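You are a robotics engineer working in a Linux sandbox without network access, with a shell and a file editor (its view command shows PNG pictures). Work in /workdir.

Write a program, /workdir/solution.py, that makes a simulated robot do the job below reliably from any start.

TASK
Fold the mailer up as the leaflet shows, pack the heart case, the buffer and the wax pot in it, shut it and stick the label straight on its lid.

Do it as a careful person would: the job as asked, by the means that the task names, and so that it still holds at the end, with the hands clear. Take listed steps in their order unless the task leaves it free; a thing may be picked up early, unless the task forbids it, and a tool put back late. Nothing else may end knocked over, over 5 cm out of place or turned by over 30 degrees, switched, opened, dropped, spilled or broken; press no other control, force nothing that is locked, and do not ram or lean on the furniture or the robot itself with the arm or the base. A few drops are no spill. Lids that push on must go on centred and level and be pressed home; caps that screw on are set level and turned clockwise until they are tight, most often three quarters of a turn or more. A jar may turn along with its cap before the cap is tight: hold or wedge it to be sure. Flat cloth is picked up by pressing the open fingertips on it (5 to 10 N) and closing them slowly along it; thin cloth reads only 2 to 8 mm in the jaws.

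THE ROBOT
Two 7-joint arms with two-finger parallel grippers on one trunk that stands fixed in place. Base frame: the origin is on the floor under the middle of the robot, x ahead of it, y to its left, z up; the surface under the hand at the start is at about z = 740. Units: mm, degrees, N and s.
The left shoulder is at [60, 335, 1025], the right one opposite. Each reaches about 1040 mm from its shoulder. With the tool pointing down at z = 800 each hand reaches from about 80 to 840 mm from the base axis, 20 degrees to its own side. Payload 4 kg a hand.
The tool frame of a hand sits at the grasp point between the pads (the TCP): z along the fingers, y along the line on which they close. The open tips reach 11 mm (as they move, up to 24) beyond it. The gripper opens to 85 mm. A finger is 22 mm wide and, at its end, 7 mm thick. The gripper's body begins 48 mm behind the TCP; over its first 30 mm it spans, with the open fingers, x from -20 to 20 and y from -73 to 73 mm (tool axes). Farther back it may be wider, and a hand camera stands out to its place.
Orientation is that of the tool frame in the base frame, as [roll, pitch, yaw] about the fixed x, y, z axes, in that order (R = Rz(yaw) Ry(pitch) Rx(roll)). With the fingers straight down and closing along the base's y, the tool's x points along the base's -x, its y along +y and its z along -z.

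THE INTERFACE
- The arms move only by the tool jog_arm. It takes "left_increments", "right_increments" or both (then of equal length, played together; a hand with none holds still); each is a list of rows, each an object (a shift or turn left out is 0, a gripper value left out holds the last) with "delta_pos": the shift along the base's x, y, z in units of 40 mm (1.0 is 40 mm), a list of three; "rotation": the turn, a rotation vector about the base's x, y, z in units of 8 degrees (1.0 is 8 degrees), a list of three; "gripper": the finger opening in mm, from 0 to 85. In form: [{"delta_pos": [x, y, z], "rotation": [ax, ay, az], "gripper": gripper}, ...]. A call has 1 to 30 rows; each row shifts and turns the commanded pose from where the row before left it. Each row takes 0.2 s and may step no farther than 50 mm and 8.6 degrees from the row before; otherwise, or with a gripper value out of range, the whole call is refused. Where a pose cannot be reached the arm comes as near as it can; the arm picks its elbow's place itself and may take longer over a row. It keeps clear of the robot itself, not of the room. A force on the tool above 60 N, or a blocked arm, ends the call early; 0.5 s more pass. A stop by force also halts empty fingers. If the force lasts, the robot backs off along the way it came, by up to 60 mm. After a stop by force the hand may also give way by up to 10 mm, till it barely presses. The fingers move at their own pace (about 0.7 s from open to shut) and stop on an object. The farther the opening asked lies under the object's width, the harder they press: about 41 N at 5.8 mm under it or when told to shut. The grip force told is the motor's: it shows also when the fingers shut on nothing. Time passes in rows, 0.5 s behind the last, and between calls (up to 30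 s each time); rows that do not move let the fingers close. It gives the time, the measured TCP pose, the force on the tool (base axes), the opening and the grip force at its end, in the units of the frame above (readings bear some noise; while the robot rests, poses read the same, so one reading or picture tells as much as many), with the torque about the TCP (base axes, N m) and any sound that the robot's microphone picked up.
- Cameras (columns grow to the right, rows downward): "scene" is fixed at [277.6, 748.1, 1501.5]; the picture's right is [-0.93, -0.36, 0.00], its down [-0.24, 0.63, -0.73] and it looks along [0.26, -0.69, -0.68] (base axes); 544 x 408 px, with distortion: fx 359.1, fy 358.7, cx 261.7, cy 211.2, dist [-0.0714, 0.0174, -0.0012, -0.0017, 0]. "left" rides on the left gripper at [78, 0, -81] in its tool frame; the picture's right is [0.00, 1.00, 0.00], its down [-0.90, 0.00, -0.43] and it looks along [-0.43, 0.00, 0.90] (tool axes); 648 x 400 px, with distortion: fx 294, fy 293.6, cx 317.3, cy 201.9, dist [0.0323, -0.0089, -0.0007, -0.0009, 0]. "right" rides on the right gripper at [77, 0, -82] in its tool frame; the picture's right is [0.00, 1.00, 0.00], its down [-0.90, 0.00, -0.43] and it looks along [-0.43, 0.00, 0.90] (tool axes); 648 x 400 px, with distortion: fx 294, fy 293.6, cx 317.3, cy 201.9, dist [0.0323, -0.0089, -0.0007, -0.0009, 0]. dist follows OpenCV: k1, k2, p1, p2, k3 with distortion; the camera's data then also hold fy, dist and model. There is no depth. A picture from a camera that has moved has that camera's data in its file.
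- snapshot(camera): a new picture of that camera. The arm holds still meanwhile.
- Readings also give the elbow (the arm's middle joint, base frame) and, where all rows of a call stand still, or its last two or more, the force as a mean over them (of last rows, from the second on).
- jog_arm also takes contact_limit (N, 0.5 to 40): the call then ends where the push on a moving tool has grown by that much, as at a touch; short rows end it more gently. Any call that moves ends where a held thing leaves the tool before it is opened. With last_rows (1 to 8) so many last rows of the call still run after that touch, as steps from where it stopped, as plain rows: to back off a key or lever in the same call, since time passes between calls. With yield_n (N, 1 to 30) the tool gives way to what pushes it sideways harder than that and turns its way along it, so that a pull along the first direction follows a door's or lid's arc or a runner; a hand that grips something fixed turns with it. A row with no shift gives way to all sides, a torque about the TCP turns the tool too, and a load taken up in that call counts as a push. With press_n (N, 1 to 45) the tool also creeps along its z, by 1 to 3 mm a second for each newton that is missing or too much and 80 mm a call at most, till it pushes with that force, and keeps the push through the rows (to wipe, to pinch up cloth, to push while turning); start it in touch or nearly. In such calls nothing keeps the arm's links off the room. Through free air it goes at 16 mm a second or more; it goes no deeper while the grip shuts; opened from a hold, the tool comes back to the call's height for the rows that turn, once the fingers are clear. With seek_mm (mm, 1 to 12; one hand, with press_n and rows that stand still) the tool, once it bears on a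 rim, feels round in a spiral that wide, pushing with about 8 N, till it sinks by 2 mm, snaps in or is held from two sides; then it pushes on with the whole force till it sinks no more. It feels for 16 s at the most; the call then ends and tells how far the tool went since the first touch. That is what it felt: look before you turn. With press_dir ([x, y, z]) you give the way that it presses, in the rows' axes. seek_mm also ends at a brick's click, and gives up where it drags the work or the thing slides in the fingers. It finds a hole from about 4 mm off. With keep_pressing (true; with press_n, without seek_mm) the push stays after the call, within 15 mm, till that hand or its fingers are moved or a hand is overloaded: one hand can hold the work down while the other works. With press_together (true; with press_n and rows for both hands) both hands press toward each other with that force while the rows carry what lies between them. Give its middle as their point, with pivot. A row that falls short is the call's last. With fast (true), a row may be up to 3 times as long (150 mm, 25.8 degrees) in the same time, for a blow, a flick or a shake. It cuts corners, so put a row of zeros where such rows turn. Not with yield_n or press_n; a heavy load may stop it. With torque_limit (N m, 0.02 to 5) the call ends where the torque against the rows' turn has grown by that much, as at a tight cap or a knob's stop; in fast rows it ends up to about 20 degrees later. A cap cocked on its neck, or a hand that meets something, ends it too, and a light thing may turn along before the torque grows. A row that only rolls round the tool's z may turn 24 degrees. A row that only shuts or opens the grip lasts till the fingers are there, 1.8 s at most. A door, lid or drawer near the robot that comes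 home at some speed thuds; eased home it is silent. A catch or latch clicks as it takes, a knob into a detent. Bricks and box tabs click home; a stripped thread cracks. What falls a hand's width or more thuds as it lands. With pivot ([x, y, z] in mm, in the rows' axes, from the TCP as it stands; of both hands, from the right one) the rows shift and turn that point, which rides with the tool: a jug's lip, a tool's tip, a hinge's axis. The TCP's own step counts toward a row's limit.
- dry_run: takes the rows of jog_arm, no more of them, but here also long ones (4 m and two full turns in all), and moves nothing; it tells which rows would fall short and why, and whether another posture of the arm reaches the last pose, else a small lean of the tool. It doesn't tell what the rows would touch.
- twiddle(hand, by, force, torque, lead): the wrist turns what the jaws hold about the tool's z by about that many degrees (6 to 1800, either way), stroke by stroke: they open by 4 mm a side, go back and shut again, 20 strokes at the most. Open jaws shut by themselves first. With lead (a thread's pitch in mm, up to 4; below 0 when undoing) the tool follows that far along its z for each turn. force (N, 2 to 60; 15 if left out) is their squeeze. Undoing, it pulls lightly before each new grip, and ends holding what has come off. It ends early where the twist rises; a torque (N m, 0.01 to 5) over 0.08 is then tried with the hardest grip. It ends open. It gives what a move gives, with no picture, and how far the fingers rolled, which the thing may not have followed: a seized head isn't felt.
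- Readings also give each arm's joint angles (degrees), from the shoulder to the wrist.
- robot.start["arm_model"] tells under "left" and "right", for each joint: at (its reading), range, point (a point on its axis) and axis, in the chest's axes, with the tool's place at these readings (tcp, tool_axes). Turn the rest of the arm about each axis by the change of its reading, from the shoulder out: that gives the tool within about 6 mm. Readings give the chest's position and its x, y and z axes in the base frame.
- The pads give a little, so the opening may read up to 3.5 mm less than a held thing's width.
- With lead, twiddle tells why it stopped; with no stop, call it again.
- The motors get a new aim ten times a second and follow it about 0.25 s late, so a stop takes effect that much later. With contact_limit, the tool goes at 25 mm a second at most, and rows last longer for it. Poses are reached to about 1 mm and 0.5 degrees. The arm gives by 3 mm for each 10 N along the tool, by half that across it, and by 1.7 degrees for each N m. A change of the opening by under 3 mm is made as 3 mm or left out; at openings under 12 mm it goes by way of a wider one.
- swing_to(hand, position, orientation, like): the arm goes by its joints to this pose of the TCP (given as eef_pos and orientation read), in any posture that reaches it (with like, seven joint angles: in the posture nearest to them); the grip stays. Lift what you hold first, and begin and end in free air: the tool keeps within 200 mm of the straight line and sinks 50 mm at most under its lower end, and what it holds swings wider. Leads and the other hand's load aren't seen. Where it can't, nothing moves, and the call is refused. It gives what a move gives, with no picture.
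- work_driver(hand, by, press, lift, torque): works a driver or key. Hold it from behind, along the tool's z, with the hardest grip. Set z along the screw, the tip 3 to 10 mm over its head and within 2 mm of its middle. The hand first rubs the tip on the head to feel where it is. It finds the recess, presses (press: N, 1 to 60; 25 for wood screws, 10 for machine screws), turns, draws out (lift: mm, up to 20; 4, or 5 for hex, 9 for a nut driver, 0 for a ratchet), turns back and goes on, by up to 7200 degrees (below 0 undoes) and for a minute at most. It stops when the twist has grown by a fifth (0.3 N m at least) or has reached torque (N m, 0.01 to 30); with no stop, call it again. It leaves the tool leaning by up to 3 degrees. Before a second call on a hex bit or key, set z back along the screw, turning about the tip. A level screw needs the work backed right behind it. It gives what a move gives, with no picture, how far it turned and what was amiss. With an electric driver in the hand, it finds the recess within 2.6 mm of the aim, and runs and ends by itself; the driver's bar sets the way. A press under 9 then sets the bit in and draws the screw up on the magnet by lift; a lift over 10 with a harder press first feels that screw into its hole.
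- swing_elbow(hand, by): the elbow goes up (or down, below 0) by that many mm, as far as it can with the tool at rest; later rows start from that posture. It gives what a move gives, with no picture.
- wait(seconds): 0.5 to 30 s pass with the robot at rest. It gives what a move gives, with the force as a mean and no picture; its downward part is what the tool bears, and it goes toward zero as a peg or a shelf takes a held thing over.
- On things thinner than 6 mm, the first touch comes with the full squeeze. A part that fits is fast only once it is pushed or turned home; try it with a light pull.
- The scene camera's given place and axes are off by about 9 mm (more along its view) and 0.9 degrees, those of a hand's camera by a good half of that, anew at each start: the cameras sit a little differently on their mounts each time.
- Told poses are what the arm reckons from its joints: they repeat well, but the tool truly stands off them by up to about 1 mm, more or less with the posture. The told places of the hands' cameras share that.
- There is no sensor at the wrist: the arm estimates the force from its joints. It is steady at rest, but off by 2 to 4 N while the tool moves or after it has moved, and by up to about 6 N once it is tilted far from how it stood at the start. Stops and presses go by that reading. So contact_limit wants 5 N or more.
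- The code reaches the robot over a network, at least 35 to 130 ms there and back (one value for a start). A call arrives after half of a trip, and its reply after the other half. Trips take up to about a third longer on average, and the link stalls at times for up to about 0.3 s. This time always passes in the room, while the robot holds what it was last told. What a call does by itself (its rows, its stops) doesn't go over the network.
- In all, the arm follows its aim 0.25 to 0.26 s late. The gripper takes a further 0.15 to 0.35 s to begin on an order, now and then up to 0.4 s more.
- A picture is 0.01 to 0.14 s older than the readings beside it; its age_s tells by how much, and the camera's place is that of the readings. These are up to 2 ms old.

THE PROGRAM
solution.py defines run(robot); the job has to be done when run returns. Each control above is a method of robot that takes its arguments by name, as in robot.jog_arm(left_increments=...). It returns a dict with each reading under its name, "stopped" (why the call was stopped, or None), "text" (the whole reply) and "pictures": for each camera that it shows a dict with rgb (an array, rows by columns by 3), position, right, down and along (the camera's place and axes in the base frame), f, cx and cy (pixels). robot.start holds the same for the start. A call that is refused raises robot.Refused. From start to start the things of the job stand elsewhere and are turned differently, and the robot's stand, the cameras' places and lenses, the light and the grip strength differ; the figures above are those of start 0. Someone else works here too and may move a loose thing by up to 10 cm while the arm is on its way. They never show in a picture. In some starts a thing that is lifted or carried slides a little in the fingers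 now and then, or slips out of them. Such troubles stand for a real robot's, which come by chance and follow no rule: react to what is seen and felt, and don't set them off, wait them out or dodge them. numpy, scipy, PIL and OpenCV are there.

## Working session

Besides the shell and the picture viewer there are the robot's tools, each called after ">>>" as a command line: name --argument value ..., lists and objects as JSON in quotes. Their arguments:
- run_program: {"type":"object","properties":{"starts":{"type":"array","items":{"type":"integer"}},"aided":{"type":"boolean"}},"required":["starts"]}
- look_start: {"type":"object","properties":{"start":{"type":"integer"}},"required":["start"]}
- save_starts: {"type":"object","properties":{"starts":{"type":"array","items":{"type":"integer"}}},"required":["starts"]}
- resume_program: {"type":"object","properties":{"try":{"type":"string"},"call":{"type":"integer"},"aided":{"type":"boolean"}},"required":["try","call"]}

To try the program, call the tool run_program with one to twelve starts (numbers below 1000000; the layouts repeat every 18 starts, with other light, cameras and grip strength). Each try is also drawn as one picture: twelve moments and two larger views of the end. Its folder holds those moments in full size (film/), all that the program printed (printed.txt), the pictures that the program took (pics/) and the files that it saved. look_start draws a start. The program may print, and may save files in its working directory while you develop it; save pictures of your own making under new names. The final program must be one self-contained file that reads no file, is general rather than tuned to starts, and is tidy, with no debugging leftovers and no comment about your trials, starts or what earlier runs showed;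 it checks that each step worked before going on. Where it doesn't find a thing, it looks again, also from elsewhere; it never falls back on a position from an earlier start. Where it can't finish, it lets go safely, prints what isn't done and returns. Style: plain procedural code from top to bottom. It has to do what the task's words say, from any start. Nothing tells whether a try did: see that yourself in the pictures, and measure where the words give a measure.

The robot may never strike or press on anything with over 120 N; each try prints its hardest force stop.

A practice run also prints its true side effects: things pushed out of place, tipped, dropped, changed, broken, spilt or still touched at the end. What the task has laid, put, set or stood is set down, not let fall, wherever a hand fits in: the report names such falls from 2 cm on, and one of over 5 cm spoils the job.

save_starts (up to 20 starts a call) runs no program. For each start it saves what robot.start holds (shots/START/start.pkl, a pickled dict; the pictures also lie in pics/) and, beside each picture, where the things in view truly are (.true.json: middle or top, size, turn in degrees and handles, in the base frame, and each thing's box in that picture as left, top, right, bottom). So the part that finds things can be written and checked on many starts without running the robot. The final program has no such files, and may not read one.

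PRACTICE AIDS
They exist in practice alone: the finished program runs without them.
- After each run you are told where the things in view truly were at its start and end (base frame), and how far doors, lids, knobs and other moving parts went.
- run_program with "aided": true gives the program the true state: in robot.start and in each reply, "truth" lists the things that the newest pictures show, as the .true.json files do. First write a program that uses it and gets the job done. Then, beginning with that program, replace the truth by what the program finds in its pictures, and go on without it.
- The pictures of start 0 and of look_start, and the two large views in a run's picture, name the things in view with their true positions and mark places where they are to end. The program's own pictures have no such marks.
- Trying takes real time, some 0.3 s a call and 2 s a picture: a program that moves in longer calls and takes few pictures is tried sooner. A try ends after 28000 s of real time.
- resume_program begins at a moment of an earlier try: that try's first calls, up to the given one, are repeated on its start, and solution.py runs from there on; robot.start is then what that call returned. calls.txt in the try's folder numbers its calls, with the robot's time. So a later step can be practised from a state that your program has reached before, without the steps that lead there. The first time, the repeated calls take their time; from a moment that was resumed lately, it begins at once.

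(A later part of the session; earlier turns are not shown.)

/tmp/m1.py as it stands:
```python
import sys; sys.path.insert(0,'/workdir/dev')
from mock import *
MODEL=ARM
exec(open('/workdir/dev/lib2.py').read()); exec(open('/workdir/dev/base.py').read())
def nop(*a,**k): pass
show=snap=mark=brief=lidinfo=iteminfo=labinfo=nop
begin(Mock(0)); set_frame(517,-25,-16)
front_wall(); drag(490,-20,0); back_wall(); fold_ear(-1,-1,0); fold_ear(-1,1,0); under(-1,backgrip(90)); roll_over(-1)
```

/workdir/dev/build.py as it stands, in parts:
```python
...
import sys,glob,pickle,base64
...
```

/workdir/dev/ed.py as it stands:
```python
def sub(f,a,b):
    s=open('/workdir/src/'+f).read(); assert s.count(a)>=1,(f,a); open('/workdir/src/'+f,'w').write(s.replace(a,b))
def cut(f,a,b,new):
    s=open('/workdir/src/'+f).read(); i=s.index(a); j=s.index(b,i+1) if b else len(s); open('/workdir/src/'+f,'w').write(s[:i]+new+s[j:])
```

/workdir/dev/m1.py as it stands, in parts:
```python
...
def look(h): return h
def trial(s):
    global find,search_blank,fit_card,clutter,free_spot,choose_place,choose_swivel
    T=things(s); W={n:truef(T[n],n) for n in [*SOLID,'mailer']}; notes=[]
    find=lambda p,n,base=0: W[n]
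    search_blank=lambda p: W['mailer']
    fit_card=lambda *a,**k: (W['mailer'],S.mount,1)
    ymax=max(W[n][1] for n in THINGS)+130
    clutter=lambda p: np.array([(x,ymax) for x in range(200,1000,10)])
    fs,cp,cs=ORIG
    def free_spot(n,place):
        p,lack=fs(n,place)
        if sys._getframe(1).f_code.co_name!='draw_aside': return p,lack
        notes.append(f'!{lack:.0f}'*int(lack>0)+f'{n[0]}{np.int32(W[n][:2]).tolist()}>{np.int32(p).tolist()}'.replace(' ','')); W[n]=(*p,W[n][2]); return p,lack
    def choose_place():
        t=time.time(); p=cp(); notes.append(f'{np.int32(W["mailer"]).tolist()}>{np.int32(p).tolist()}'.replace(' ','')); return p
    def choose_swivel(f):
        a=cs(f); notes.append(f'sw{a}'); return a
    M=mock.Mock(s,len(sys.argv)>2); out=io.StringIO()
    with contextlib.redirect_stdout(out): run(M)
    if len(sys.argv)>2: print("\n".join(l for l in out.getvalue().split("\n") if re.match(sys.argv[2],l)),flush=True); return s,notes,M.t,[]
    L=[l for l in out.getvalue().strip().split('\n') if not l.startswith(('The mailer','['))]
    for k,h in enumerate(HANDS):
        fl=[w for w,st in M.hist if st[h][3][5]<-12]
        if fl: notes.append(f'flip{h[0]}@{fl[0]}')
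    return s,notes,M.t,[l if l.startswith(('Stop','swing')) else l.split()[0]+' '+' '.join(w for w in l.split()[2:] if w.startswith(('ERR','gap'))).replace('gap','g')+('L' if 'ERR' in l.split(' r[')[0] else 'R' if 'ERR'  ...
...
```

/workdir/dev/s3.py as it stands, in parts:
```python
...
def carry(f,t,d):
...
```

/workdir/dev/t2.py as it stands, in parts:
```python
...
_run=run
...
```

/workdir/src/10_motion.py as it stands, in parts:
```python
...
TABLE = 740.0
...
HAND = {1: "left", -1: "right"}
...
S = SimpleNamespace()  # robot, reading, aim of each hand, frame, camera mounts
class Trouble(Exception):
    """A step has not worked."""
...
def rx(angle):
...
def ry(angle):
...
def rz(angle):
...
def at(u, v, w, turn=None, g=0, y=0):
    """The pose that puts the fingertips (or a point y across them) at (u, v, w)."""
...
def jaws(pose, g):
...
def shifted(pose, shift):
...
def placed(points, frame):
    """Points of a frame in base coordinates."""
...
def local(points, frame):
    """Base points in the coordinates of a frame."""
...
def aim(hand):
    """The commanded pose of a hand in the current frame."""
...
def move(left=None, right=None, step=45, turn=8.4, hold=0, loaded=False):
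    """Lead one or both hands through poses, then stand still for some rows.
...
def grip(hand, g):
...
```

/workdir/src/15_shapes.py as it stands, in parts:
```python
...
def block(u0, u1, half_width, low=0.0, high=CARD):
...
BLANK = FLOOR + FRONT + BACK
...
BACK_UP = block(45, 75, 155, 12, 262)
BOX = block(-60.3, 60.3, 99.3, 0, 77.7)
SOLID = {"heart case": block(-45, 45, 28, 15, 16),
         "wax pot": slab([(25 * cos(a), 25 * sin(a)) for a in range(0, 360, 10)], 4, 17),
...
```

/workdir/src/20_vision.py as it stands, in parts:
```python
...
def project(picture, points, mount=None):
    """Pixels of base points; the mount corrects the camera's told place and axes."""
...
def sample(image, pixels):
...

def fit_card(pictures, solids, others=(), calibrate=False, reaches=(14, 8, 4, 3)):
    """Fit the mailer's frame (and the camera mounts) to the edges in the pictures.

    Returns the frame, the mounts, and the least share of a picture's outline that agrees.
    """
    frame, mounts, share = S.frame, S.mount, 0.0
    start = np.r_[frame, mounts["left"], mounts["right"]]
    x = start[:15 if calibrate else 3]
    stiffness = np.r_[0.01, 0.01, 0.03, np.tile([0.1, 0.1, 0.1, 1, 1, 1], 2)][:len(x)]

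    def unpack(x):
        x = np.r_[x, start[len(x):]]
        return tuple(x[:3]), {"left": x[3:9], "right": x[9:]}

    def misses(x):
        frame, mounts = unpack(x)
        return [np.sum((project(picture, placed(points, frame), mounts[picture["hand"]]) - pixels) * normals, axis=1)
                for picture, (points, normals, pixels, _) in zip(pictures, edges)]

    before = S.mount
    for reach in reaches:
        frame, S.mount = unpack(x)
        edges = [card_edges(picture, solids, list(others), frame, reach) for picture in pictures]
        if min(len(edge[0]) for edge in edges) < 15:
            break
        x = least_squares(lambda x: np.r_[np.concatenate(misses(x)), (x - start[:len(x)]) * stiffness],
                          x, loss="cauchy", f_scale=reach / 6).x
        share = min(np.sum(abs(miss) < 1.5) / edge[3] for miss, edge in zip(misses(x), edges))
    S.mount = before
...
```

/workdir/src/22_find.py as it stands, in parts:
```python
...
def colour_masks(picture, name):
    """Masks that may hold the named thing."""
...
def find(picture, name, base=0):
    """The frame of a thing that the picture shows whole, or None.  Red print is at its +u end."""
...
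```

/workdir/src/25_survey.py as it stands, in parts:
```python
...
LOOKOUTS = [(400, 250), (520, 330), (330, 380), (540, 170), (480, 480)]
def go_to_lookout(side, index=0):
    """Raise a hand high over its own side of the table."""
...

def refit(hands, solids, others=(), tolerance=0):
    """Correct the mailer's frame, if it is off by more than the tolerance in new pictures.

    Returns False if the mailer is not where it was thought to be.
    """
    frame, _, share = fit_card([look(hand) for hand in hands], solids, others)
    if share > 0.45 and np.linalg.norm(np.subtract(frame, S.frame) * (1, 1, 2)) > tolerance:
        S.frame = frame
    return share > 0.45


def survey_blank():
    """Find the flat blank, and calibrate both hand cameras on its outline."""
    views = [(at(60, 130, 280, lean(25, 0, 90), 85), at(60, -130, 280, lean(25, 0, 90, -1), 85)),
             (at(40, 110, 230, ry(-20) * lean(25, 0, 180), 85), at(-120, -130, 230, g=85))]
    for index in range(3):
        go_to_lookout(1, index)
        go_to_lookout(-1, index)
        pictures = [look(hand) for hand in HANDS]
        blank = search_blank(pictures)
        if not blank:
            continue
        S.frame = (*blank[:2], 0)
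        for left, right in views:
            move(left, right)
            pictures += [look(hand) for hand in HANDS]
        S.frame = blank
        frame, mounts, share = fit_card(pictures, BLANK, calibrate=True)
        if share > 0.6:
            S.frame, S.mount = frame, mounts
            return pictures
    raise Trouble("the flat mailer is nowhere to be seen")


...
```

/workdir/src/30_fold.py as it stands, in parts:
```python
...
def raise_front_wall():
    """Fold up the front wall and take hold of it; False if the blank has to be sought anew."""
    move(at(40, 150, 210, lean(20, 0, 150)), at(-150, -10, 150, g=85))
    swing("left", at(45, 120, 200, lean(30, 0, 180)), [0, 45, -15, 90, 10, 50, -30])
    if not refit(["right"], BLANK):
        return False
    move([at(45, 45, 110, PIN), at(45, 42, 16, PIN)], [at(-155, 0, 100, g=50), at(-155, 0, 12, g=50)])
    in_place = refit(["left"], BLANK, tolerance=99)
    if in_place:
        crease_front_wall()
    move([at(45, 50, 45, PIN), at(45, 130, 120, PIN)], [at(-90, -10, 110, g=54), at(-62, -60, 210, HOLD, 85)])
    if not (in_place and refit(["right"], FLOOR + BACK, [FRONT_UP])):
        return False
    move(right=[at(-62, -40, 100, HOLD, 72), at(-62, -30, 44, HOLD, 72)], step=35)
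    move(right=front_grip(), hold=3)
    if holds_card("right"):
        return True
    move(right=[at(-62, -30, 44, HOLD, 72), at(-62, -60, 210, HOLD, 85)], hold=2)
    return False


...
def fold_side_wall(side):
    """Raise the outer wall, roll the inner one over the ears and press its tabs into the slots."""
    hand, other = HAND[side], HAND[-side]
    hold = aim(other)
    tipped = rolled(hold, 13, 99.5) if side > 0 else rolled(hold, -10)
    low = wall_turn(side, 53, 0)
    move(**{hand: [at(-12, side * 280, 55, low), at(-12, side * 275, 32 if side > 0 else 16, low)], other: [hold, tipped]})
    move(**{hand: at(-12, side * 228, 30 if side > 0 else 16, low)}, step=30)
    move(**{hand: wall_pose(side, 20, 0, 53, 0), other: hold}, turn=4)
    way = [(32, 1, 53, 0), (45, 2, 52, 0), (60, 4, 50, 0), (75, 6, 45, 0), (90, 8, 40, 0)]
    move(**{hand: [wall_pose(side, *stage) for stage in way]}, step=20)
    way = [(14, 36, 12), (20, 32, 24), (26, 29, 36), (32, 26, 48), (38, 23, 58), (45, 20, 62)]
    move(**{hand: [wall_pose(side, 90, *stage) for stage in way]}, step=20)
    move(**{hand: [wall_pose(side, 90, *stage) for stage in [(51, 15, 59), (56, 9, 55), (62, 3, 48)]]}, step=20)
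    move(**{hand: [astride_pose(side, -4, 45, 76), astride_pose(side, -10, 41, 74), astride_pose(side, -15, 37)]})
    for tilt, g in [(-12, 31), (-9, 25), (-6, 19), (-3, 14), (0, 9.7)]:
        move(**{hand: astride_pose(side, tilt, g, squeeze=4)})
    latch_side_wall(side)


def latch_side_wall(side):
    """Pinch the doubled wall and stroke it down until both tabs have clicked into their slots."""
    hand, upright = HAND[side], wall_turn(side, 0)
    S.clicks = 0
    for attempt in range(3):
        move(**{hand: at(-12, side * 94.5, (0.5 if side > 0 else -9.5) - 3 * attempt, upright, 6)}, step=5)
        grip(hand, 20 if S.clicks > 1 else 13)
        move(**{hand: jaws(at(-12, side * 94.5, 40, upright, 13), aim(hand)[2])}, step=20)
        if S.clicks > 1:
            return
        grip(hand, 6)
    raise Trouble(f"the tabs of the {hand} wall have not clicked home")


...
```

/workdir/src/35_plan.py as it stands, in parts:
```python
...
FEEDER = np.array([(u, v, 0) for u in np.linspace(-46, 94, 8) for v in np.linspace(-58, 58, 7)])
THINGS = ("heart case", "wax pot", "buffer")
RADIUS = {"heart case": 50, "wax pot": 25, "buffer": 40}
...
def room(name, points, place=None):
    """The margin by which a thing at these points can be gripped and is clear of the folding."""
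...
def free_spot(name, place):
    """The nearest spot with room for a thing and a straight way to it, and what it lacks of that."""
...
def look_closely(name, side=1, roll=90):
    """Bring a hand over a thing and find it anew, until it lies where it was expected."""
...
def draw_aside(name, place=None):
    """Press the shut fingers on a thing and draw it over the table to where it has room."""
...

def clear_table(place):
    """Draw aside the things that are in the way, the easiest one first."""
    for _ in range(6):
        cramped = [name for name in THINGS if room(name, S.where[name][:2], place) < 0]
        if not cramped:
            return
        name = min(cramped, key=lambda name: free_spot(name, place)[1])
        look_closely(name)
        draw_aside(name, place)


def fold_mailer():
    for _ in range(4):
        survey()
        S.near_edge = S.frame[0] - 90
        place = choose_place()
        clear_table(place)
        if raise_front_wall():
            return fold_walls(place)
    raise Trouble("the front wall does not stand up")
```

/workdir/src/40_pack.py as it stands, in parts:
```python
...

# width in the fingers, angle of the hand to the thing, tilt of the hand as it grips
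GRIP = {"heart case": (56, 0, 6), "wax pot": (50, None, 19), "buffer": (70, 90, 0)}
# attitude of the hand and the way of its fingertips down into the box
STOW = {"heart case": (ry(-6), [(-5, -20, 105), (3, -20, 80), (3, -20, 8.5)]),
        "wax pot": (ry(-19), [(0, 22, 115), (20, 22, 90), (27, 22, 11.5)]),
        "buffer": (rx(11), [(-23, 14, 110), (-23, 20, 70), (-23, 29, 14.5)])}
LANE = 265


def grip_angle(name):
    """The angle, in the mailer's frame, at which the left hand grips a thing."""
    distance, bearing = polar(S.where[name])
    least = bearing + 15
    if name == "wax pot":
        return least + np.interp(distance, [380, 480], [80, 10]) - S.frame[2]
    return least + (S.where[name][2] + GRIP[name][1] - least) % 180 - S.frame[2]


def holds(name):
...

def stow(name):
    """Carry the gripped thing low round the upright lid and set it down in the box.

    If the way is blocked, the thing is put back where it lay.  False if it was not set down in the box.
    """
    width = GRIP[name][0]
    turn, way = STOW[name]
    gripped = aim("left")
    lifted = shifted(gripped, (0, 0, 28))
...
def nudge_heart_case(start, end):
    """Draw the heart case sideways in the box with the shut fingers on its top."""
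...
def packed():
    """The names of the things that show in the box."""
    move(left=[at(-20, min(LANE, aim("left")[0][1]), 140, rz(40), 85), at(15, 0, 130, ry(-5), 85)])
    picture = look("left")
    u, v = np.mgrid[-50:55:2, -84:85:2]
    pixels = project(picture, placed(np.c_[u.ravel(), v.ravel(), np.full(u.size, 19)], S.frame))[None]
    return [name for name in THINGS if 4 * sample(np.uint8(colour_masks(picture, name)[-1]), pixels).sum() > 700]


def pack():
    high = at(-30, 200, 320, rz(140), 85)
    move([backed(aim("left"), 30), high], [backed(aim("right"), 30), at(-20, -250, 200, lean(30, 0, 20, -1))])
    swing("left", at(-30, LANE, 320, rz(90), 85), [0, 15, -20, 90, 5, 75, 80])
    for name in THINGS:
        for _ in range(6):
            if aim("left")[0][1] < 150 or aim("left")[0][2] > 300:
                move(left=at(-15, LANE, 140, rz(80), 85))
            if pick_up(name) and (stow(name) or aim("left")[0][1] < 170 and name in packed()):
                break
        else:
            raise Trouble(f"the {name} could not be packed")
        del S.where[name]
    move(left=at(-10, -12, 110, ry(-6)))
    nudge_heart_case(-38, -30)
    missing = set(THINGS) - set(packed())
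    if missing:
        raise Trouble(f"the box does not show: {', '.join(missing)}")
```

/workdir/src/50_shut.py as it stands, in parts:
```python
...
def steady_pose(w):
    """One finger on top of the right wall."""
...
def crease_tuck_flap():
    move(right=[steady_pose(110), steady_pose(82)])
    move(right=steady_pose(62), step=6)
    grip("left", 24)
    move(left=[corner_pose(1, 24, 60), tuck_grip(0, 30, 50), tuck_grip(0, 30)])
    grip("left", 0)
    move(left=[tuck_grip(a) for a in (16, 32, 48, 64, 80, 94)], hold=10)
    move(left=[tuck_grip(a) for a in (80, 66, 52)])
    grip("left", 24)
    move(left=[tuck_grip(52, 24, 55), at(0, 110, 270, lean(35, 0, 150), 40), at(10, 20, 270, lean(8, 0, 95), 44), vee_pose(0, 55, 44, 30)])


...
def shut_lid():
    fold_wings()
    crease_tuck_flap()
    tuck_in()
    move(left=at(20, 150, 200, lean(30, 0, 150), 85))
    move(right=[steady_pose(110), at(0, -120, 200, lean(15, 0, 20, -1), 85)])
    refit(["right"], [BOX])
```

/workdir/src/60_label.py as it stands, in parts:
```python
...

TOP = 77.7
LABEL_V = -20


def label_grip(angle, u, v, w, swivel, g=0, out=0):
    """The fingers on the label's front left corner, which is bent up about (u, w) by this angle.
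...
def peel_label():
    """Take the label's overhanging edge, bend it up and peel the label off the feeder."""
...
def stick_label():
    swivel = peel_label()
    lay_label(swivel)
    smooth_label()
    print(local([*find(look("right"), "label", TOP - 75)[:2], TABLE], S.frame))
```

```bash
cd /workdir; cp -r src /tmp/src_069; cat > /tmp/e.py <<'E'
exec(open('/workdir/dev/ed.py').read())
# shapes
sub('15_shapes.py','BOX = block(-60.3, 60.3, 99.3, 0, 77.7)\n','''TOP = 77.7
BOX = block(-59, 59, 98.2, 0, TOP)
LID_UP = block(45, 75, 155, 70, 262)
WINGS_IN = block(-12, 75, 95, 70, 262)
''')
sub('60_label.py','TOP = 77.7\n','')
# fit_card takes its first guess
sub('20_vision.py','''def fit_card(pictures, solids, others=(), calibrate=False, reaches=(14, 8, 4, 3)):''','''def fit_card(pictures, frame, solids, others=(), calibrate=False):''')
sub('20_vision.py','''    frame, mounts, share = S.frame, S.mount, 0.0
    start = np.r_[frame, mounts["left"], mounts["right"]]
''','''    share = 0.0
    start = np.r_[frame, S.mount["left"], S.mount["right"]]
''')
sub('20_vision.py','for reach in reaches:','for reach in (14, 8, 4, 3):')
sub('25_survey.py','fit_card([look(hand) for hand in hands], solids, others)','fit_card([look(hand) for hand in hands], S.frame, solids, others)')
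sub('25_survey.py','''        S.frame = blank
        frame, mounts, share = fit_card(pictures, BLANK, calibrate=True)''','''        frame, mounts, share = fit_card(pictures, blank, BLANK, calibrate=True)''')
cut('25_survey.py','def refit(','def survey_blank','''def refit(hand, solids, others=(), tolerance=0, least=0.45):
    """Correct the mailer's frame, if it is off by more than the tolerance in a new picture.

    Returns False if less than the least share of its outline shows where it was thought to be.
    """
    frame, _, share = fit_card([look(hand)], S.frame, solids, others)
    if share > least and np.linalg.norm(np.subtract(frame, S.frame) * (1, 1, 2)) > tolerance:
        S.frame = frame
    return share > least


def seek_box(side, others=()):
    """Look for the folded box from high up, all round the place where it stood."""
    for index in range(len(LOOKOUTS)):
        go_to_lookout(side, index)
        picture = look(HAND[side])
        guesses = S.frame + np.mgrid[-105:106:35, -105:106:35, -20:21:20].reshape(3, -1).T
        frame, _, share = max((fit_card([picture], guess, [BOX], others) for guess in guesses), key=lambda fit: fit[2])
        if share > 0.7:
            S.frame = frame
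            return
    raise Trouble("the box is nowhere to be seen")


''')
sub('30_fold.py','refit(["right"],','refit("right",'); sub('30_fold.py','refit(["left"],','refit("left",')
sub('30_fold.py','''    S.clicks = 0
    for attempt''','''    for attempt''')
sub('30_fold.py','''    hold = aim(other)
    tipped''','''    hold, S.clicks = aim(other), 0
    tipped''')
# packing
sub('35_plan.py','THINGS = ("heart case", "wax pot", "buffer")','THINGS = ("heart case", "buffer", "wax pot")')
cut('40_pack.py','# width in the fingers','def grip_angle','''# width in the fingers, angle of the hand to the thing, tilt of the hand as it grips
GRIP = {"heart case": (56, 0, 6), "buffer": (70, 90, 0), "wax pot": (50, None, 19)}
# the hand's lean to the right, which keeps it off the side walls, and the way of its fingertips into the box
STOW = {"heart case": (-15, [(-5, -30, 105), (4, -39, 75), (4, -39, 16)]),
        "buffer": (15, [(-27, 25, 105), (-27, 31, 70), (-27, 31, 16)]),
        "wax pot": (10, [(0, 25, 115), (20, 28, 90), (27, 28, 14.5)])}
LANE = 265


''')
cut('40_pack.py','def stow(','def pack(','''def carry(name, path, step=45):
    move(left=[jaws(pose, GRIP[name][0] - 6) for pose in path], step=step, loaded=True)
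    if not holds(name):
        raise Trouble(f"the {name} has slipped out")


def stow(name):
    """Carry the gripped thing low round the upright lid and set it down in the box.

    If the way is blocked, the thing is put back where it lay.  False if it was not set down in the box.
    """
    width, _, tilt = GRIP[name]
    slant, way = STOW[name]
    level = ry(-tilt)
    gripped = aim("left")
    lifted = shifted(gripped, (0, 0, 28))
    aside = shifted(lifted, (0, max(0, LANE - lifted[0][1]), 0))
    halfway = at(aside[0][0] / 2, (aside[0][1] + LANE) / 2, 38, rz(grip_angle(name) / 2) * level, width)
    low = [lifted, aside, halfway, at(-15, LANE, 42, level, width)]
    high = [at(-15, 200, 118, level, width), at(-15, 0, 118, level, width)]
    down = [at(*point, rx(slant) * level, width) for point in way]
    done = [gripped]
    try:
        for path in (low, high):
            carry(name, path)
            done += path
        if not refit("left", [BOX], [LID_UP], tolerance=2.5):
            seek_box(-1, [LID_UP])
            raise Trouble("the box has been moved")
        carry(name, down[:-1])
        done += down[:-1]
        carry(name, down[-1:], 15)
    except Trouble:
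        if holds(name):
            carry(name, [shifted(aim("left"), (0, 0, 15))] + done[::-1])
            grip("left", width + 14)
        else:
            S.where[name] = (*S.aim["left"][0][:2], 0)
        move(left=shifted(aim("left"), (0, 0, 145 - aim("left")[0][2])))
        return False
    grip("left", width + 5)
    move(left=[jaws(pose, width + 5) for pose in down[1::-1] + high[1:]], step=30)
    return True


def packed():
    """The names of the things that show in the box."""
    move(left=[at(-20, min(LANE, aim("left")[0][1]), 140, rz(40), 85), at(5, 0, 135, ry(-8), 85)])
    refit("left", [BOX], [LID_UP], tolerance=2.5)
    picture = look("left")
    u, v = np.mgrid[-50:55:2, -84:85:2]
    pixels = project(picture, placed(np.c_[u.ravel(), v.ravel(), np.full(u.size, 19)], S.frame))[None]
    return [name for name in THINGS if 4 * sample(np.uint8(colour_masks(picture, name)[-1]), pixels).sum() > 700]


''')
sub('40_pack.py','''    move(left=at(-10, -12, 110, ry(-6)))
    nudge_heart_case(-38, -30)
''','')
sub('50_shut.py','''    move(right=[steady_pose(110), steady_pose(82)])
''','''    move(right=steady_pose(115))
    refit("right", [BOX], [WINGS_IN], tolerance=2.5)
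    move(right=steady_pose(82))
''')
sub('50_shut.py','''    refit(["right"], [BOX])
''','''    if not refit("right", [BOX], least=0.75):
        raise Trouble("the lid has not stayed shut")
''')
sub('60_label.py','''    swivel = peel_label()
''','''    swivel = peel_label()
    refit("left", [BOX], tolerance=5)
''')
sub('60_label.py','''    print(local([*find(look("right"), "label", TOP - 75)[:2], TABLE], S.frame))
''','''    frame = find(look("right"), "label", TOP - 75)
    if not frame:
        raise Trouble("the label does not show on the lid")
    off = np.linalg.norm(local((*frame[:2], TABLE), S.frame) - (0, LABEL_V, 0))
    if off > 10 or abs(frame[2] - S.frame[2]) > 5:
        raise Trouble("the label has not come to lie straight on its place")
''')
E
python /tmp/e.py; sed -i 's/^def seek_box.*//' dev/m1.py; python - <<'E'
s=open('/workdir/dev/m1.py').read()
s=s.replace("at(15, 0, 130, ry(-5), 85)","at(5, 0, 135, ry(-8), 85)").replace("find=lambda p,n,base=0: W[n]","find=lambda p,n,base=0: W[n] if not base else (*placed((0,LABEL_V,0),S.frame)[:2],S.frame[2])")
open('/workdir/dev/m1.py','w').write(s)
E
python dev/m1.py "range(18)"
```

```text
0 [517,-25,-16]>[517,-9,4] sw0 flipr@peel_label:30 t357 ok
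1 [547,-30,-9]>[502,56,0] h[464,273]>[512,381] b[754,204]>[730,276] sw0 flipr@peel_label:30 t380 ok
2 [528,-87,-35]>[483,17,-4] w[576,238]>[696,238] sw-15 t367 ok
3 [551,-88,-8]>[506,-22,0] !3h[825,155]>[729,395] sw0 flipr@peel_label:30 t367 ok
4 [432,4,-2]>[432,4,0] b[780,267]>[732,267] sw-15 flipl@carry:55 t365 ok
5 [488,28,22]>[443,30,0] sw0 flipl@crease_front_wall:28 t358 ok
6 [562,-5,-8]>[517,30,4] w[479,242]>[479,326] sw0 flipr@peel_label:30 t362 ok
7 [548,-105,19]>[503,-35,4] b[800,144]>[692,192] w[762,273]>[726,297] sw0 t374 ok
8 [560,-95,10]>[515,-9,4] sw0 t355 ok
9 [501,-23,-11]>[456,4,-4] sw-10 t353 ok
10 [537,-95,-8]>[492,-48,4] b[710,83]>[710,179] sw0 t368 ok
11 [575,139,4]>[530,121,8] !7b[457,309]>[457,429] sw0 t367 ok
12 [462,100,-25]>[432,108,0] sw25 flipl@carry:55 flipr@fold_ears:92 t359 ok
13 [501,104,-13]>[456,108,-4] h[423,348]>[423,444] sw15 flipr@fold_ears:92 t362 ok
14 [467,4,-34]>[437,108,4] w[527,344]>[527,404] !10h[407,350]>[383,422] !39b[324,171]>[324,351] !39b[324,351]>[324,351] !39b[324,351]>[324,351] !39b[324,351]>[324,351] b[324,351]>[360,399] sw35 flipl@carry:55 flipr@lay_label:46 t401 ok
15 [562,-40,1]>[517,-22,0] !3w[674,163]>[722,175] sw0 flipr@peel_label:30 t366 ok
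16 [539,-30,17]>[524,17,4] b[605,214]>[725,250] sw0 flipr@peel_label:30 t364 ok
17 [481,145,-20]>[451,147,4] !0w[467,424]>[479,448] sw0 flipl@carry:55 t366 ok
```

```bash
cd /workdir; cat > /tmp/e.py <<'E'
exec(open('/workdir/dev/ed.py').read())
cut('35_plan.py','def clear_table','def fold_mailer','''def clear_table(place):
    """Draw aside the things that are in the way, the easiest one first."""
    for _ in range(6):
        spots = {name: free_spot(name, place) for name in THINGS if room(name, S.where[name][:2], place) < 0}
        cramped = [name for name in spots if np.linalg.norm(spots[name][0] - S.where[name][:2]) > 10]
        if not cramped:
            return
        name = min(cramped, key=lambda name: spots[name][1])
        look_closely(name)
        draw_aside(name, place)


''')
E
python /tmp/e.py; python dev/m1.py "[14]"; python dev/build.py dev/t2.py
```

```text
14 [467,4,-34]>[437,108,4] w[527,344]>[527,404] !10h[407,350]>[383,422] !39b[324,171]>[324,351] b[324,351]>[360,399] sw35 flipl@carry:55 flipr@lay_label:46 t386 ok
```

>>> run_program --starts '[1,4,12,3]' --aided true

```text
start 1: the program ran to its end; ended at 422 s after 220 calls; force stops 0; side effects: none; picture: runs/070_start1/film.png
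truly, at the start (base frame, mm): mailer middle [547.0, -30.0, 741.0], turned -99.0 degrees; heart case middle [464.0, 273.0, 748.0], turned 14.0 degrees; mailer inside top [551.0, -30.0, 743.0], turned -99.0 degrees; buffer middle [754.0, 204.0, 748.0], turned -91.0 degrees; wax pot middle [427.0, 454.0, 748.0], turned 60.0 degrees; label middle [622.0, -314.0, 815.0], turned -59.0 degrees; mailer left inner wall middle [581.0, 185.0, 741.0], turned to 0.0 degrees (shut 90.0, open 0.0); mailer left wall top middle [575.0, 145.0, 741.0], turned to 0.0 degrees (shut 90.0, open 0.0); mailer left front ear middle [472.0, 105.0, 741.0], turned to -0.0 degrees (shut 90.0, open 0.0); mailer right front ear middle [434.0, -135.0, 741.0], turned to -0.0 degrees (shut 90.0, open 0.0); mailer left outer wall middle [569.0, 105.0, 741.0], turned to -0.0 degrees (shut 90.0, open 0.0); mailer front wall middle [452.0, -15.0, 741.0], turned to -0.0 degrees (shut 90.0, open 0.0); mailer right outer wall middle [526.0, -164.0, 741.0], turned to -0.0 degrees (shut 90.0, open 0.0); mailer right wall top middle [520.0, -204.0, 741.0], turned to 0.0 degrees (shut 90.0, open 0.0); mailer right inner wall middle [513.0, -244.0, 741.0], turned to 0.0 degrees (shut 90.0, open 0.0); mailer right back ear middle [622.0, -165.0, 741.0], turned to 0.0 degrees (shut 90.0, open 0.0)
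truly, at the end (base frame, mm): mailer middle [503.0, 54.0, 741.0], turned -90.0 degrees; label middle [504.0, 33.0, 816.0], turned -90.0 degrees; mailer lid middle [503.0, 54.0, 814.0], turned to 91.5 degrees (shut 90.0, open 0.0); mailer left wall top middle [502.0, 150.0, 817.0], turned to 86.4 degrees (shut 90.0, open 0.0); mailer right wall top middle [503.0, -41.0, 816.0], turned to 93.3 degrees (shut 90.0, open 0.0); mailer right lid wing middle [505.0, -16.0, 792.0], turned to 126.0 degrees (shut 90.0, open 0.0); mailer left outer wall middle [502.0, 153.0, 779.0], turned to 89.6 degrees (shut 90.0, open 0.0); mailer front wall middle [443.0, 54.0, 779.0], turned to 89.4 degrees (shut 90.0, open 0.0); mailer tuck flap middle [446.0, 54.0, 778.0], turned to 88.2 degrees (shut 90.0, open 0.0); mailer left inner wall middle [502.0, 146.0, 780.0], turned to 93.1 degrees (shut 90.0, open 0.0); mailer left lid wing middle [504.0, 138.0, 786.0], turned to 97.4 degrees (shut 90.0, open 0.0); mailer right front ear middle [470.0, -41.0, 778.0], turned to 89.5 degrees (shut 90.0, open 0.0); mailer right inner wall middle [503.0, -37.0, 779.0], turned to 86.1 degrees (shut 90.0, open 0.0); mailer right outer wall middle [503.0, -44.0, 779.0], turned to 89.7 degrees (shut 90.0, open 0.0); mailer back wall middle [561.0, 55.0, 779.0], turned to 90.8 degrees (shut 90.0, open 0.0); label feeder middle [654.0, -295.0, 777.0], turned -59.0 degrees
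truly, parts that move: mailer left inner wall turns from 90 (shut) to 0 (open) degrees: 0 at the start, 0 to 110.4 on the way, 93.1 at the end; mailer left wall top turns from 90 (shut) to 0 (open) degrees: 0 at the start, 0 to 99.5 on the way, 86.4 at the end; mailer left front ear turns from 90 (shut) to 0 (open) degrees: -0 at the start, -32.3 to 155.3 on the way, 89.5 at the end; mailer right front ear turns from 90 (shut) to 0 (open) degrees: -0 at the start, -32.3 to 150.5 on the way, 89.5 at the end; mailer left outer wall turns from 90 (shut) to 0 (open) degrees: -0 at the start, -0 to 90.3 on the way, 89.6 at the end; mailer front wall turns from 90 (shut) to 0 (open) degrees: -0 at the start, -0 to 148.3 on the way, 89.4 at the end; mailer right outer wall turns from 90 (shut) to 0 (open) degrees: -0 at the start, -0 to 90.4 on the way, 89.7 at the end; mailer right wall top turns from 90 (shut) to 0 (open) degrees: 0 at the start, -0.2 to 94.5 on the way, 93.3 at the end
The mailer is folded, packed, shut and labelled.

start 4: the program ran to its end; ended at 418 s after 227 calls; force stops 0; side effects: none; picture: runs/070_start4/film.png
truly, at the start (base frame, mm): mailer middle [432.0, 4.0, 741.0], turned -92.0 degrees; heart case middle [497.0, 365.0, 748.0], turned 126.0 degrees; mailer inside top [436.0, 4.0, 743.0], turned -92.0 degrees; buffer middle [780.0, 267.0, 748.0], turned 25.0 degrees; wax pot middle [618.0, 237.0, 748.0], turned 114.0 degrees; label middle [661.0, -321.0, 815.0], turned -90.0 degrees; mailer right back ear middle [522.0, -121.0, 741.0], turned to 0.0 degrees (shut 90.0, open 0.0); mailer right lid wing middle [618.0, -119.0, 741.0], turned to 0.0 degrees (shut 90.0, open 0.0); mailer back wall middle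 [528.0, 0.0, 741.0], turned to -0.0 degrees (shut 90.0, open 0.0); mailer right outer wall middle [426.0, -132.0, 741.0], turned to -0.0 degrees (shut 90.0, open 0.0); mailer right wall top middle [424.0, -172.0, 741.0], turned to 0.0 degrees (shut 90.0, open 0.0); mailer lid middle [623.0, -4.0, 741.0], turned to -0.0 degrees (shut 90.0, open 0.0); mailer right inner wall middle [423.0, -213.0, 741.0], turned to 0.0 degrees (shut 90.0, open 0.0); mailer left inner wall middle [441.0, 221.0, 741.0], turned to 0.0 degrees (shut 90.0, open 0.0); mailer left wall top middle [439.0, 181.0, 741.0], turned to 0.0 degrees (shut 90.0, open 0.0); mailer left outer wall middle [438.0, 140.0, 741.0], turned to -0.0 degrees (shut 90.0, open 0.0)
truly, at the end (base frame, mm): label middle [420.0, -15.0, 816.0], turned -88.0 degrees; mailer lid middle [418.0, 5.0, 814.0], turned to 91.4 degrees (shut 90.0, open 0.0); mailer left wall top middle [417.0, 101.0, 816.0], turned to 90.7 degrees (shut 90.0, open 0.0); mailer right wall top middle [419.0, -90.0, 816.0], turned to 93.3 degrees (shut 90.0, open 0.0); mailer right lid wing middle [420.0, -65.0, 792.0], turned to 126.0 degrees (shut 90.0, open 0.0); mailer left outer wall middle [417.0, 104.0, 779.0], turned to 89.6 degrees (shut 90.0, open 0.0); mailer left lid wing middle [419.0, 90.0, 786.0], turned to 94.4 degrees (shut 90.0, open 0.0); mailer left inner wall middle [417.0, 97.0, 779.0], turned to 88.7 degrees (shut 90.0, open 0.0); mailer front wall middle [358.0, 5.0, 779.0], turned to 89.4 degrees (shut 90.0, open 0.0); mailer tuck flap middle [361.0, 5.0, 778.0], turned to 88.3 degrees (shut 90.0, open 0.0); mailer right inner wall middle [419.0, -86.0, 779.0], turned to 86.1 degrees (shut 90.0, open 0.0); mailer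 right front ear middle [386.0, -90.0, 778.0], turned to 89.5 degrees (shut 90.0, open 0.0); mailer right outer wall middle [419.0, -93.0, 779.0], turned to 89.7 degrees (shut 90.0, open 0.0); mailer back wall middle [476.0, 6.0, 779.0], turned to 90.9 degrees (shut 90.0, open 0.0)
truly, parts that move: mailer right back ear turns from 90 (shut) to 0 (open) degrees: 0 at the start, -0.9 to 158.8 on the way, 89.5 at the end; mailer right lid wing turns from 90 (shut) to 0 (open) degrees: 0 at the start, -0.4 to 172 on the way, 126 at the end; mailer back wall turns from 90 (shut) to 0 (open) degrees: -0 at the start, -0 to 91 on the way, 90.9 at the end; mailer right outer wall turns from 90 (shut) to 0 (open) degrees: -0 at the start, -0 to 90.4 on the way, 89.7 at the end; mailer right wall top turns from 90 (shut) to 0 (open) degrees: 0 at the start, -0.1 to 94.5 on the way, 93.3 at the end; mailer lid turns from 90 (shut) to 0 (open) degrees: -0 at the start, -3.1 to 91.4 on the way, 91.4 at the end; mailer right inner wall turns from 90 (shut) to 0 (open) degrees: 0 at the start, 0 to 110.2 on the way, 86.1 at the end; mailer left inner wall turns from 90 (shut) to 0 (open) degrees: 0 at the start, 0 to 105.5 on the way, 88.7 at the end
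The mailer is folded, packed, shut and labelled.

start 12: the program ran to its end; ended at 425 s after 214 calls; force stops 0; side effects: none; picture: runs/070_start12/film.png
truly, at the start (base frame, mm): mailer middle [462.0, 100.0, 741.0], turned -115.0 degrees; heart case middle [490.0, 559.0, 748.0], turned 96.0 degrees; mailer inside top [466.0, 98.0, 743.0], turned -115.0 degrees; buffer middle [626.0, 394.0, 748.0], turned -102.0 degrees; wax pot middle [709.0, 294.0, 748.0], turned -2.0 degrees; label middle [567.0, -284.0, 815.0], turned -74.0 degrees; mailer right wall top middle [387.0, -61.0, 741.0], turned to 0.0 degrees (shut 90.0, open 0.0); mailer right outer wall middle [405.0, -24.0, 741.0], turned to -0.0 degrees (shut 90.0, open 0.0); mailer right inner wall middle [370.0, -97.0, 741.0], turned to 0.0 degrees (shut 90.0, open 0.0); mailer right front ear middle [325.0, 30.0, 741.0], turned to -0.0 degrees (shut 90.0, open 0.0); mailer right back ear middle [497.0, -51.0, 741.0], turned to 0.0 degrees (shut 90.0, open 0.0); mailer front wall middle [375.0, 140.0, 741.0], turned to -0.0 degrees (shut 90.0, open 0.0); mailer back wall middle [550.0, 59.0, 741.0], turned to -0.0 degrees (shut 90.0, open 0.0); mailer right lid wing middle [587.0, -85.0, 741.0], turned to 0.0 degrees (shut 90.0, open 0.0); mailer left inner wall middle [554.0, 296.0, 741.0], turned to 0.0 degrees (shut 90.0, open 0.0); mailer left wall top middle [537.0, 260.0, 741.0], turned to 0.0 degrees (shut 90.0, open 0.0)
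truly, at the end (base frame, mm): mailer middle [435.0, 109.0, 741.0], turned -89.0 degrees; label middle [442.0, 88.0, 816.0], turned -90.0 degrees; mailer lid middle [436.0, 109.0, 814.0], turned to 91.5 degrees (shut 90.0, open 0.0); mailer right wall top middle [437.0, 14.0, 816.0], turned to 93.5 degrees (shut 90.0, open 0.0); mailer left wall top middle [434.0, 204.0, 817.0], turned to 90.3 degrees (shut 90.0, open 0.0); mailer right lid wing middle [438.0, 38.0, 792.0], turned to 126.0 degrees (shut 90.0, open 0.0); mailer left outer wall middle [434.0, 207.0, 779.0], turned to 89.6 degrees (shut 90.0, open 0.0); mailer front wall middle [376.0, 108.0, 779.0], turned to 89.4 degrees (shut 90.0, open 0.0); mailer tuck flap middle [379.0, 108.0, 778.0], turned to 88.2 degrees (shut 90.0, open 0.0); mailer left inner wall middle [434.0, 200.0, 780.0], turned to 89.1 degrees (shut 90.0, open 0.0); mailer left lid wing middle [436.0, 192.0, 786.0], turned to 98.7 degrees (shut 90.0, open 0.0); mailer right inner wall middle [437.0, 18.0, 779.0], turned to 85.9 degrees (shut 90.0, open 0.0); mailer right front ear middle [404.0, 13.0, 778.0], turned to 89.5 degrees (shut 90.0, open 0.0); mailer right outer wall middle [437.0, 10.0, 779.0], turned to 89.7 degrees (shut 90.0, open 0.0); mailer back wall middle [494.0, 110.0, 779.0], turned to 90.8 degrees (shut 90.0, open 0.0); label feeder middle [603.0, -274.0, 777.0], turned -74.0 degrees
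truly, parts that move: mailer right wall top turns from 90 (shut) to 0 (open) degrees: 0 at the start, -0.1 to 94.6 on the way, 93.5 at the end; mailer right outer wall turns from 90 (shut) to 0 (open) degrees: -0 at the start, -0 to 90.4 on the way, 89.7 at the end; mailer right inner wall turns from 90 (shut) to 0 (open) degrees: 0 at the start, -0.1 to 111.7 on the way, 85.9 at the end; mailer right front ear turns from 90 (shut) to 0 (open) degrees: -0 at the start, -35.1 to 153.2 on the way, 89.5 at the end; mailer right back ear turns from 90 (shut) to 0 (open) degrees: 0 at the start, -0.9 to 157.5 on the way, 89.5 at the end; mailer front wall turns from 90 (shut) to 0 (open) degrees: -0 at the start, -0 to 149 on the way, 89.4 at the end; mailer back wall turns from 90 (shut) to 0 (open) degrees: -0 at the start, -0 to 91 on the way, 90.8 at the end; mailer right lid wing turns from 90 (shut) to 0 (open) degrees: 0 at the start, 0 to 172 on the way, 126 at the end
The mailer is folded, packed, shut and labelled.

start 3: the program ran to its end; ended at 486 s after 241 calls; force stops 0; side effects: none; picture: runs/070_start3/film.png
truly, at the start (base frame, mm): mailer middle [551.0, -88.0, 741.0], turned -98.0 degrees; heart case middle [825.0, 155.0, 748.0], turned 106.0 degrees; mailer inside top [555.0, -89.0, 743.0], turned -98.0 degrees; buffer middle [592.0, 339.0, 748.0], turned -6.0 degrees; wax pot middle [721.0, 196.0, 748.0], turned -19.0 degrees; label middle [655.0, -420.0, 815.0], turned -69.0 degrees; mailer right front ear middle [440.0, -195.0, 741.0], turned to -0.0 degrees (shut 90.0, open 0.0); mailer left front ear middle [474.0, 45.0, 741.0], turned to -0.0 degrees (shut 90.0, open 0.0); mailer right outer wall middle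 [532.0, -223.0, 741.0], turned to -0.0 degrees (shut 90.0, open 0.0); mailer right wall top middle [526.0, -263.0, 741.0], turned to 0.0 degrees (shut 90.0, open 0.0); mailer front wall middle [456.0, -75.0, 741.0], turned to -0.0 degrees (shut 90.0, open 0.0); mailer left inner wall middle [582.0, 127.0, 741.0], turned to 0.0 degrees (shut 90.0, open 0.0); mailer right inner wall middle [520.0, -303.0, 741.0], turned to 0.0 degrees (shut 90.0, open 0.0); mailer left wall top middle [577.0, 87.0, 741.0], turned to 0.0 degrees (shut 90.0, open 0.0); mailer left outer wall middle [571.0, 46.0, 741.0], turned to -0.0 degrees (shut 90.0, open 0.0); mailer right back ear middle [628.0, -222.0, 741.0], turned to 0.0 degrees (shut 90.0, open 0.0)
truly, at the end (base frame, mm): label middle [520.0, -29.0, 816.0], turned -89.0 degrees; mailer lid middle [514.0, -6.0, 814.0], turned to 91.5 degrees (shut 90.0, open 0.0); mailer left wall top middle [512.0, 89.0, 817.0], turned to 86.3 degrees (shut 90.0, open 0.0); mailer right wall top middle [515.0, -101.0, 817.0], turned to 82.1 degrees (shut 90.0, open 0.0); mailer left outer wall middle [512.0, 92.0, 779.0], turned to 89.6 degrees (shut 90.0, open 0.0); mailer front wall middle [454.0, -7.0, 779.0], turned to 89.4 degrees (shut 90.0, open 0.0); mailer right lid wing middle [517.0, -88.0, 787.0], turned to 99.7 degrees (shut 90.0, open 0.0); mailer tuck flap middle [457.0, -7.0, 778.0], turned to 88.2 degrees (shut 90.0, open 0.0); mailer left lid wing middle [514.0, 78.0, 786.0], turned to 96.8 degrees (shut 90.0, open 0.0); mailer left inner wall middle [512.0, 85.0, 780.0], turned to 93.1 degrees (shut 90.0, open 0.0); mailer right inner wall middle [515.0, -97.0, 780.0], turned to 97.3 degrees (shut 90.0, open 0.0);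 mailer right front ear middle [482.0, -102.0, 778.0], turned to 89.5 degrees (shut 90.0, open 0.0); mailer right outer wall middle [515.0, -105.0, 779.0], turned to 89.7 degrees (shut 90.0, open 0.0); mailer back wall middle [572.0, -5.0, 779.0], turned to 90.8 degrees (shut 90.0, open 0.0); brass hook middle [727.0, 515.0, 774.0], turned -90.0 degrees; oak cross bar middle [665.0, 550.0, 748.0], turned -90.0 degrees
truly, parts that move: mailer right front ear turns from 90 (shut) to 0 (open) degrees: -0 at the start, -37.6 to 153.3 on the way, 89.5 at the end; mailer left front ear turns from 90 (shut) to 0 (open) degrees: -0 at the start, -37.6 to 154.5 on the way, 89.5 at the end; mailer right outer wall turns from 90 (shut) to 0 (open) degrees: -0 at the start, -0 to 90.4 on the way, 89.7 at the end; mailer right wall top turns from 90 (shut) to 0 (open) degrees: 0 at the start, -0.2 to 86.1 on the way, 82.1 at the end; mailer front wall turns from 90 (shut) to 0 (open) degrees: -0 at the start, -0 to 149.5 on the way, 89.4 at the end; mailer left inner wall turns from 90 (shut) to 0 (open) degrees: 0 at the start, 0 to 108.2 on the way, 93.1 at the end; mailer right inner wall turns from 90 (shut) to 0 (open) degrees: 0 at the start, -0.1 to 111.3 on the way, 97.3 at the end; mailer left wall top turns from 90 (shut) to 0 (open) degrees: 0 at the start, 0 to 99.4 on the way, 86.3 at the end
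The mailer is folded, packed, shut and labelled.
```

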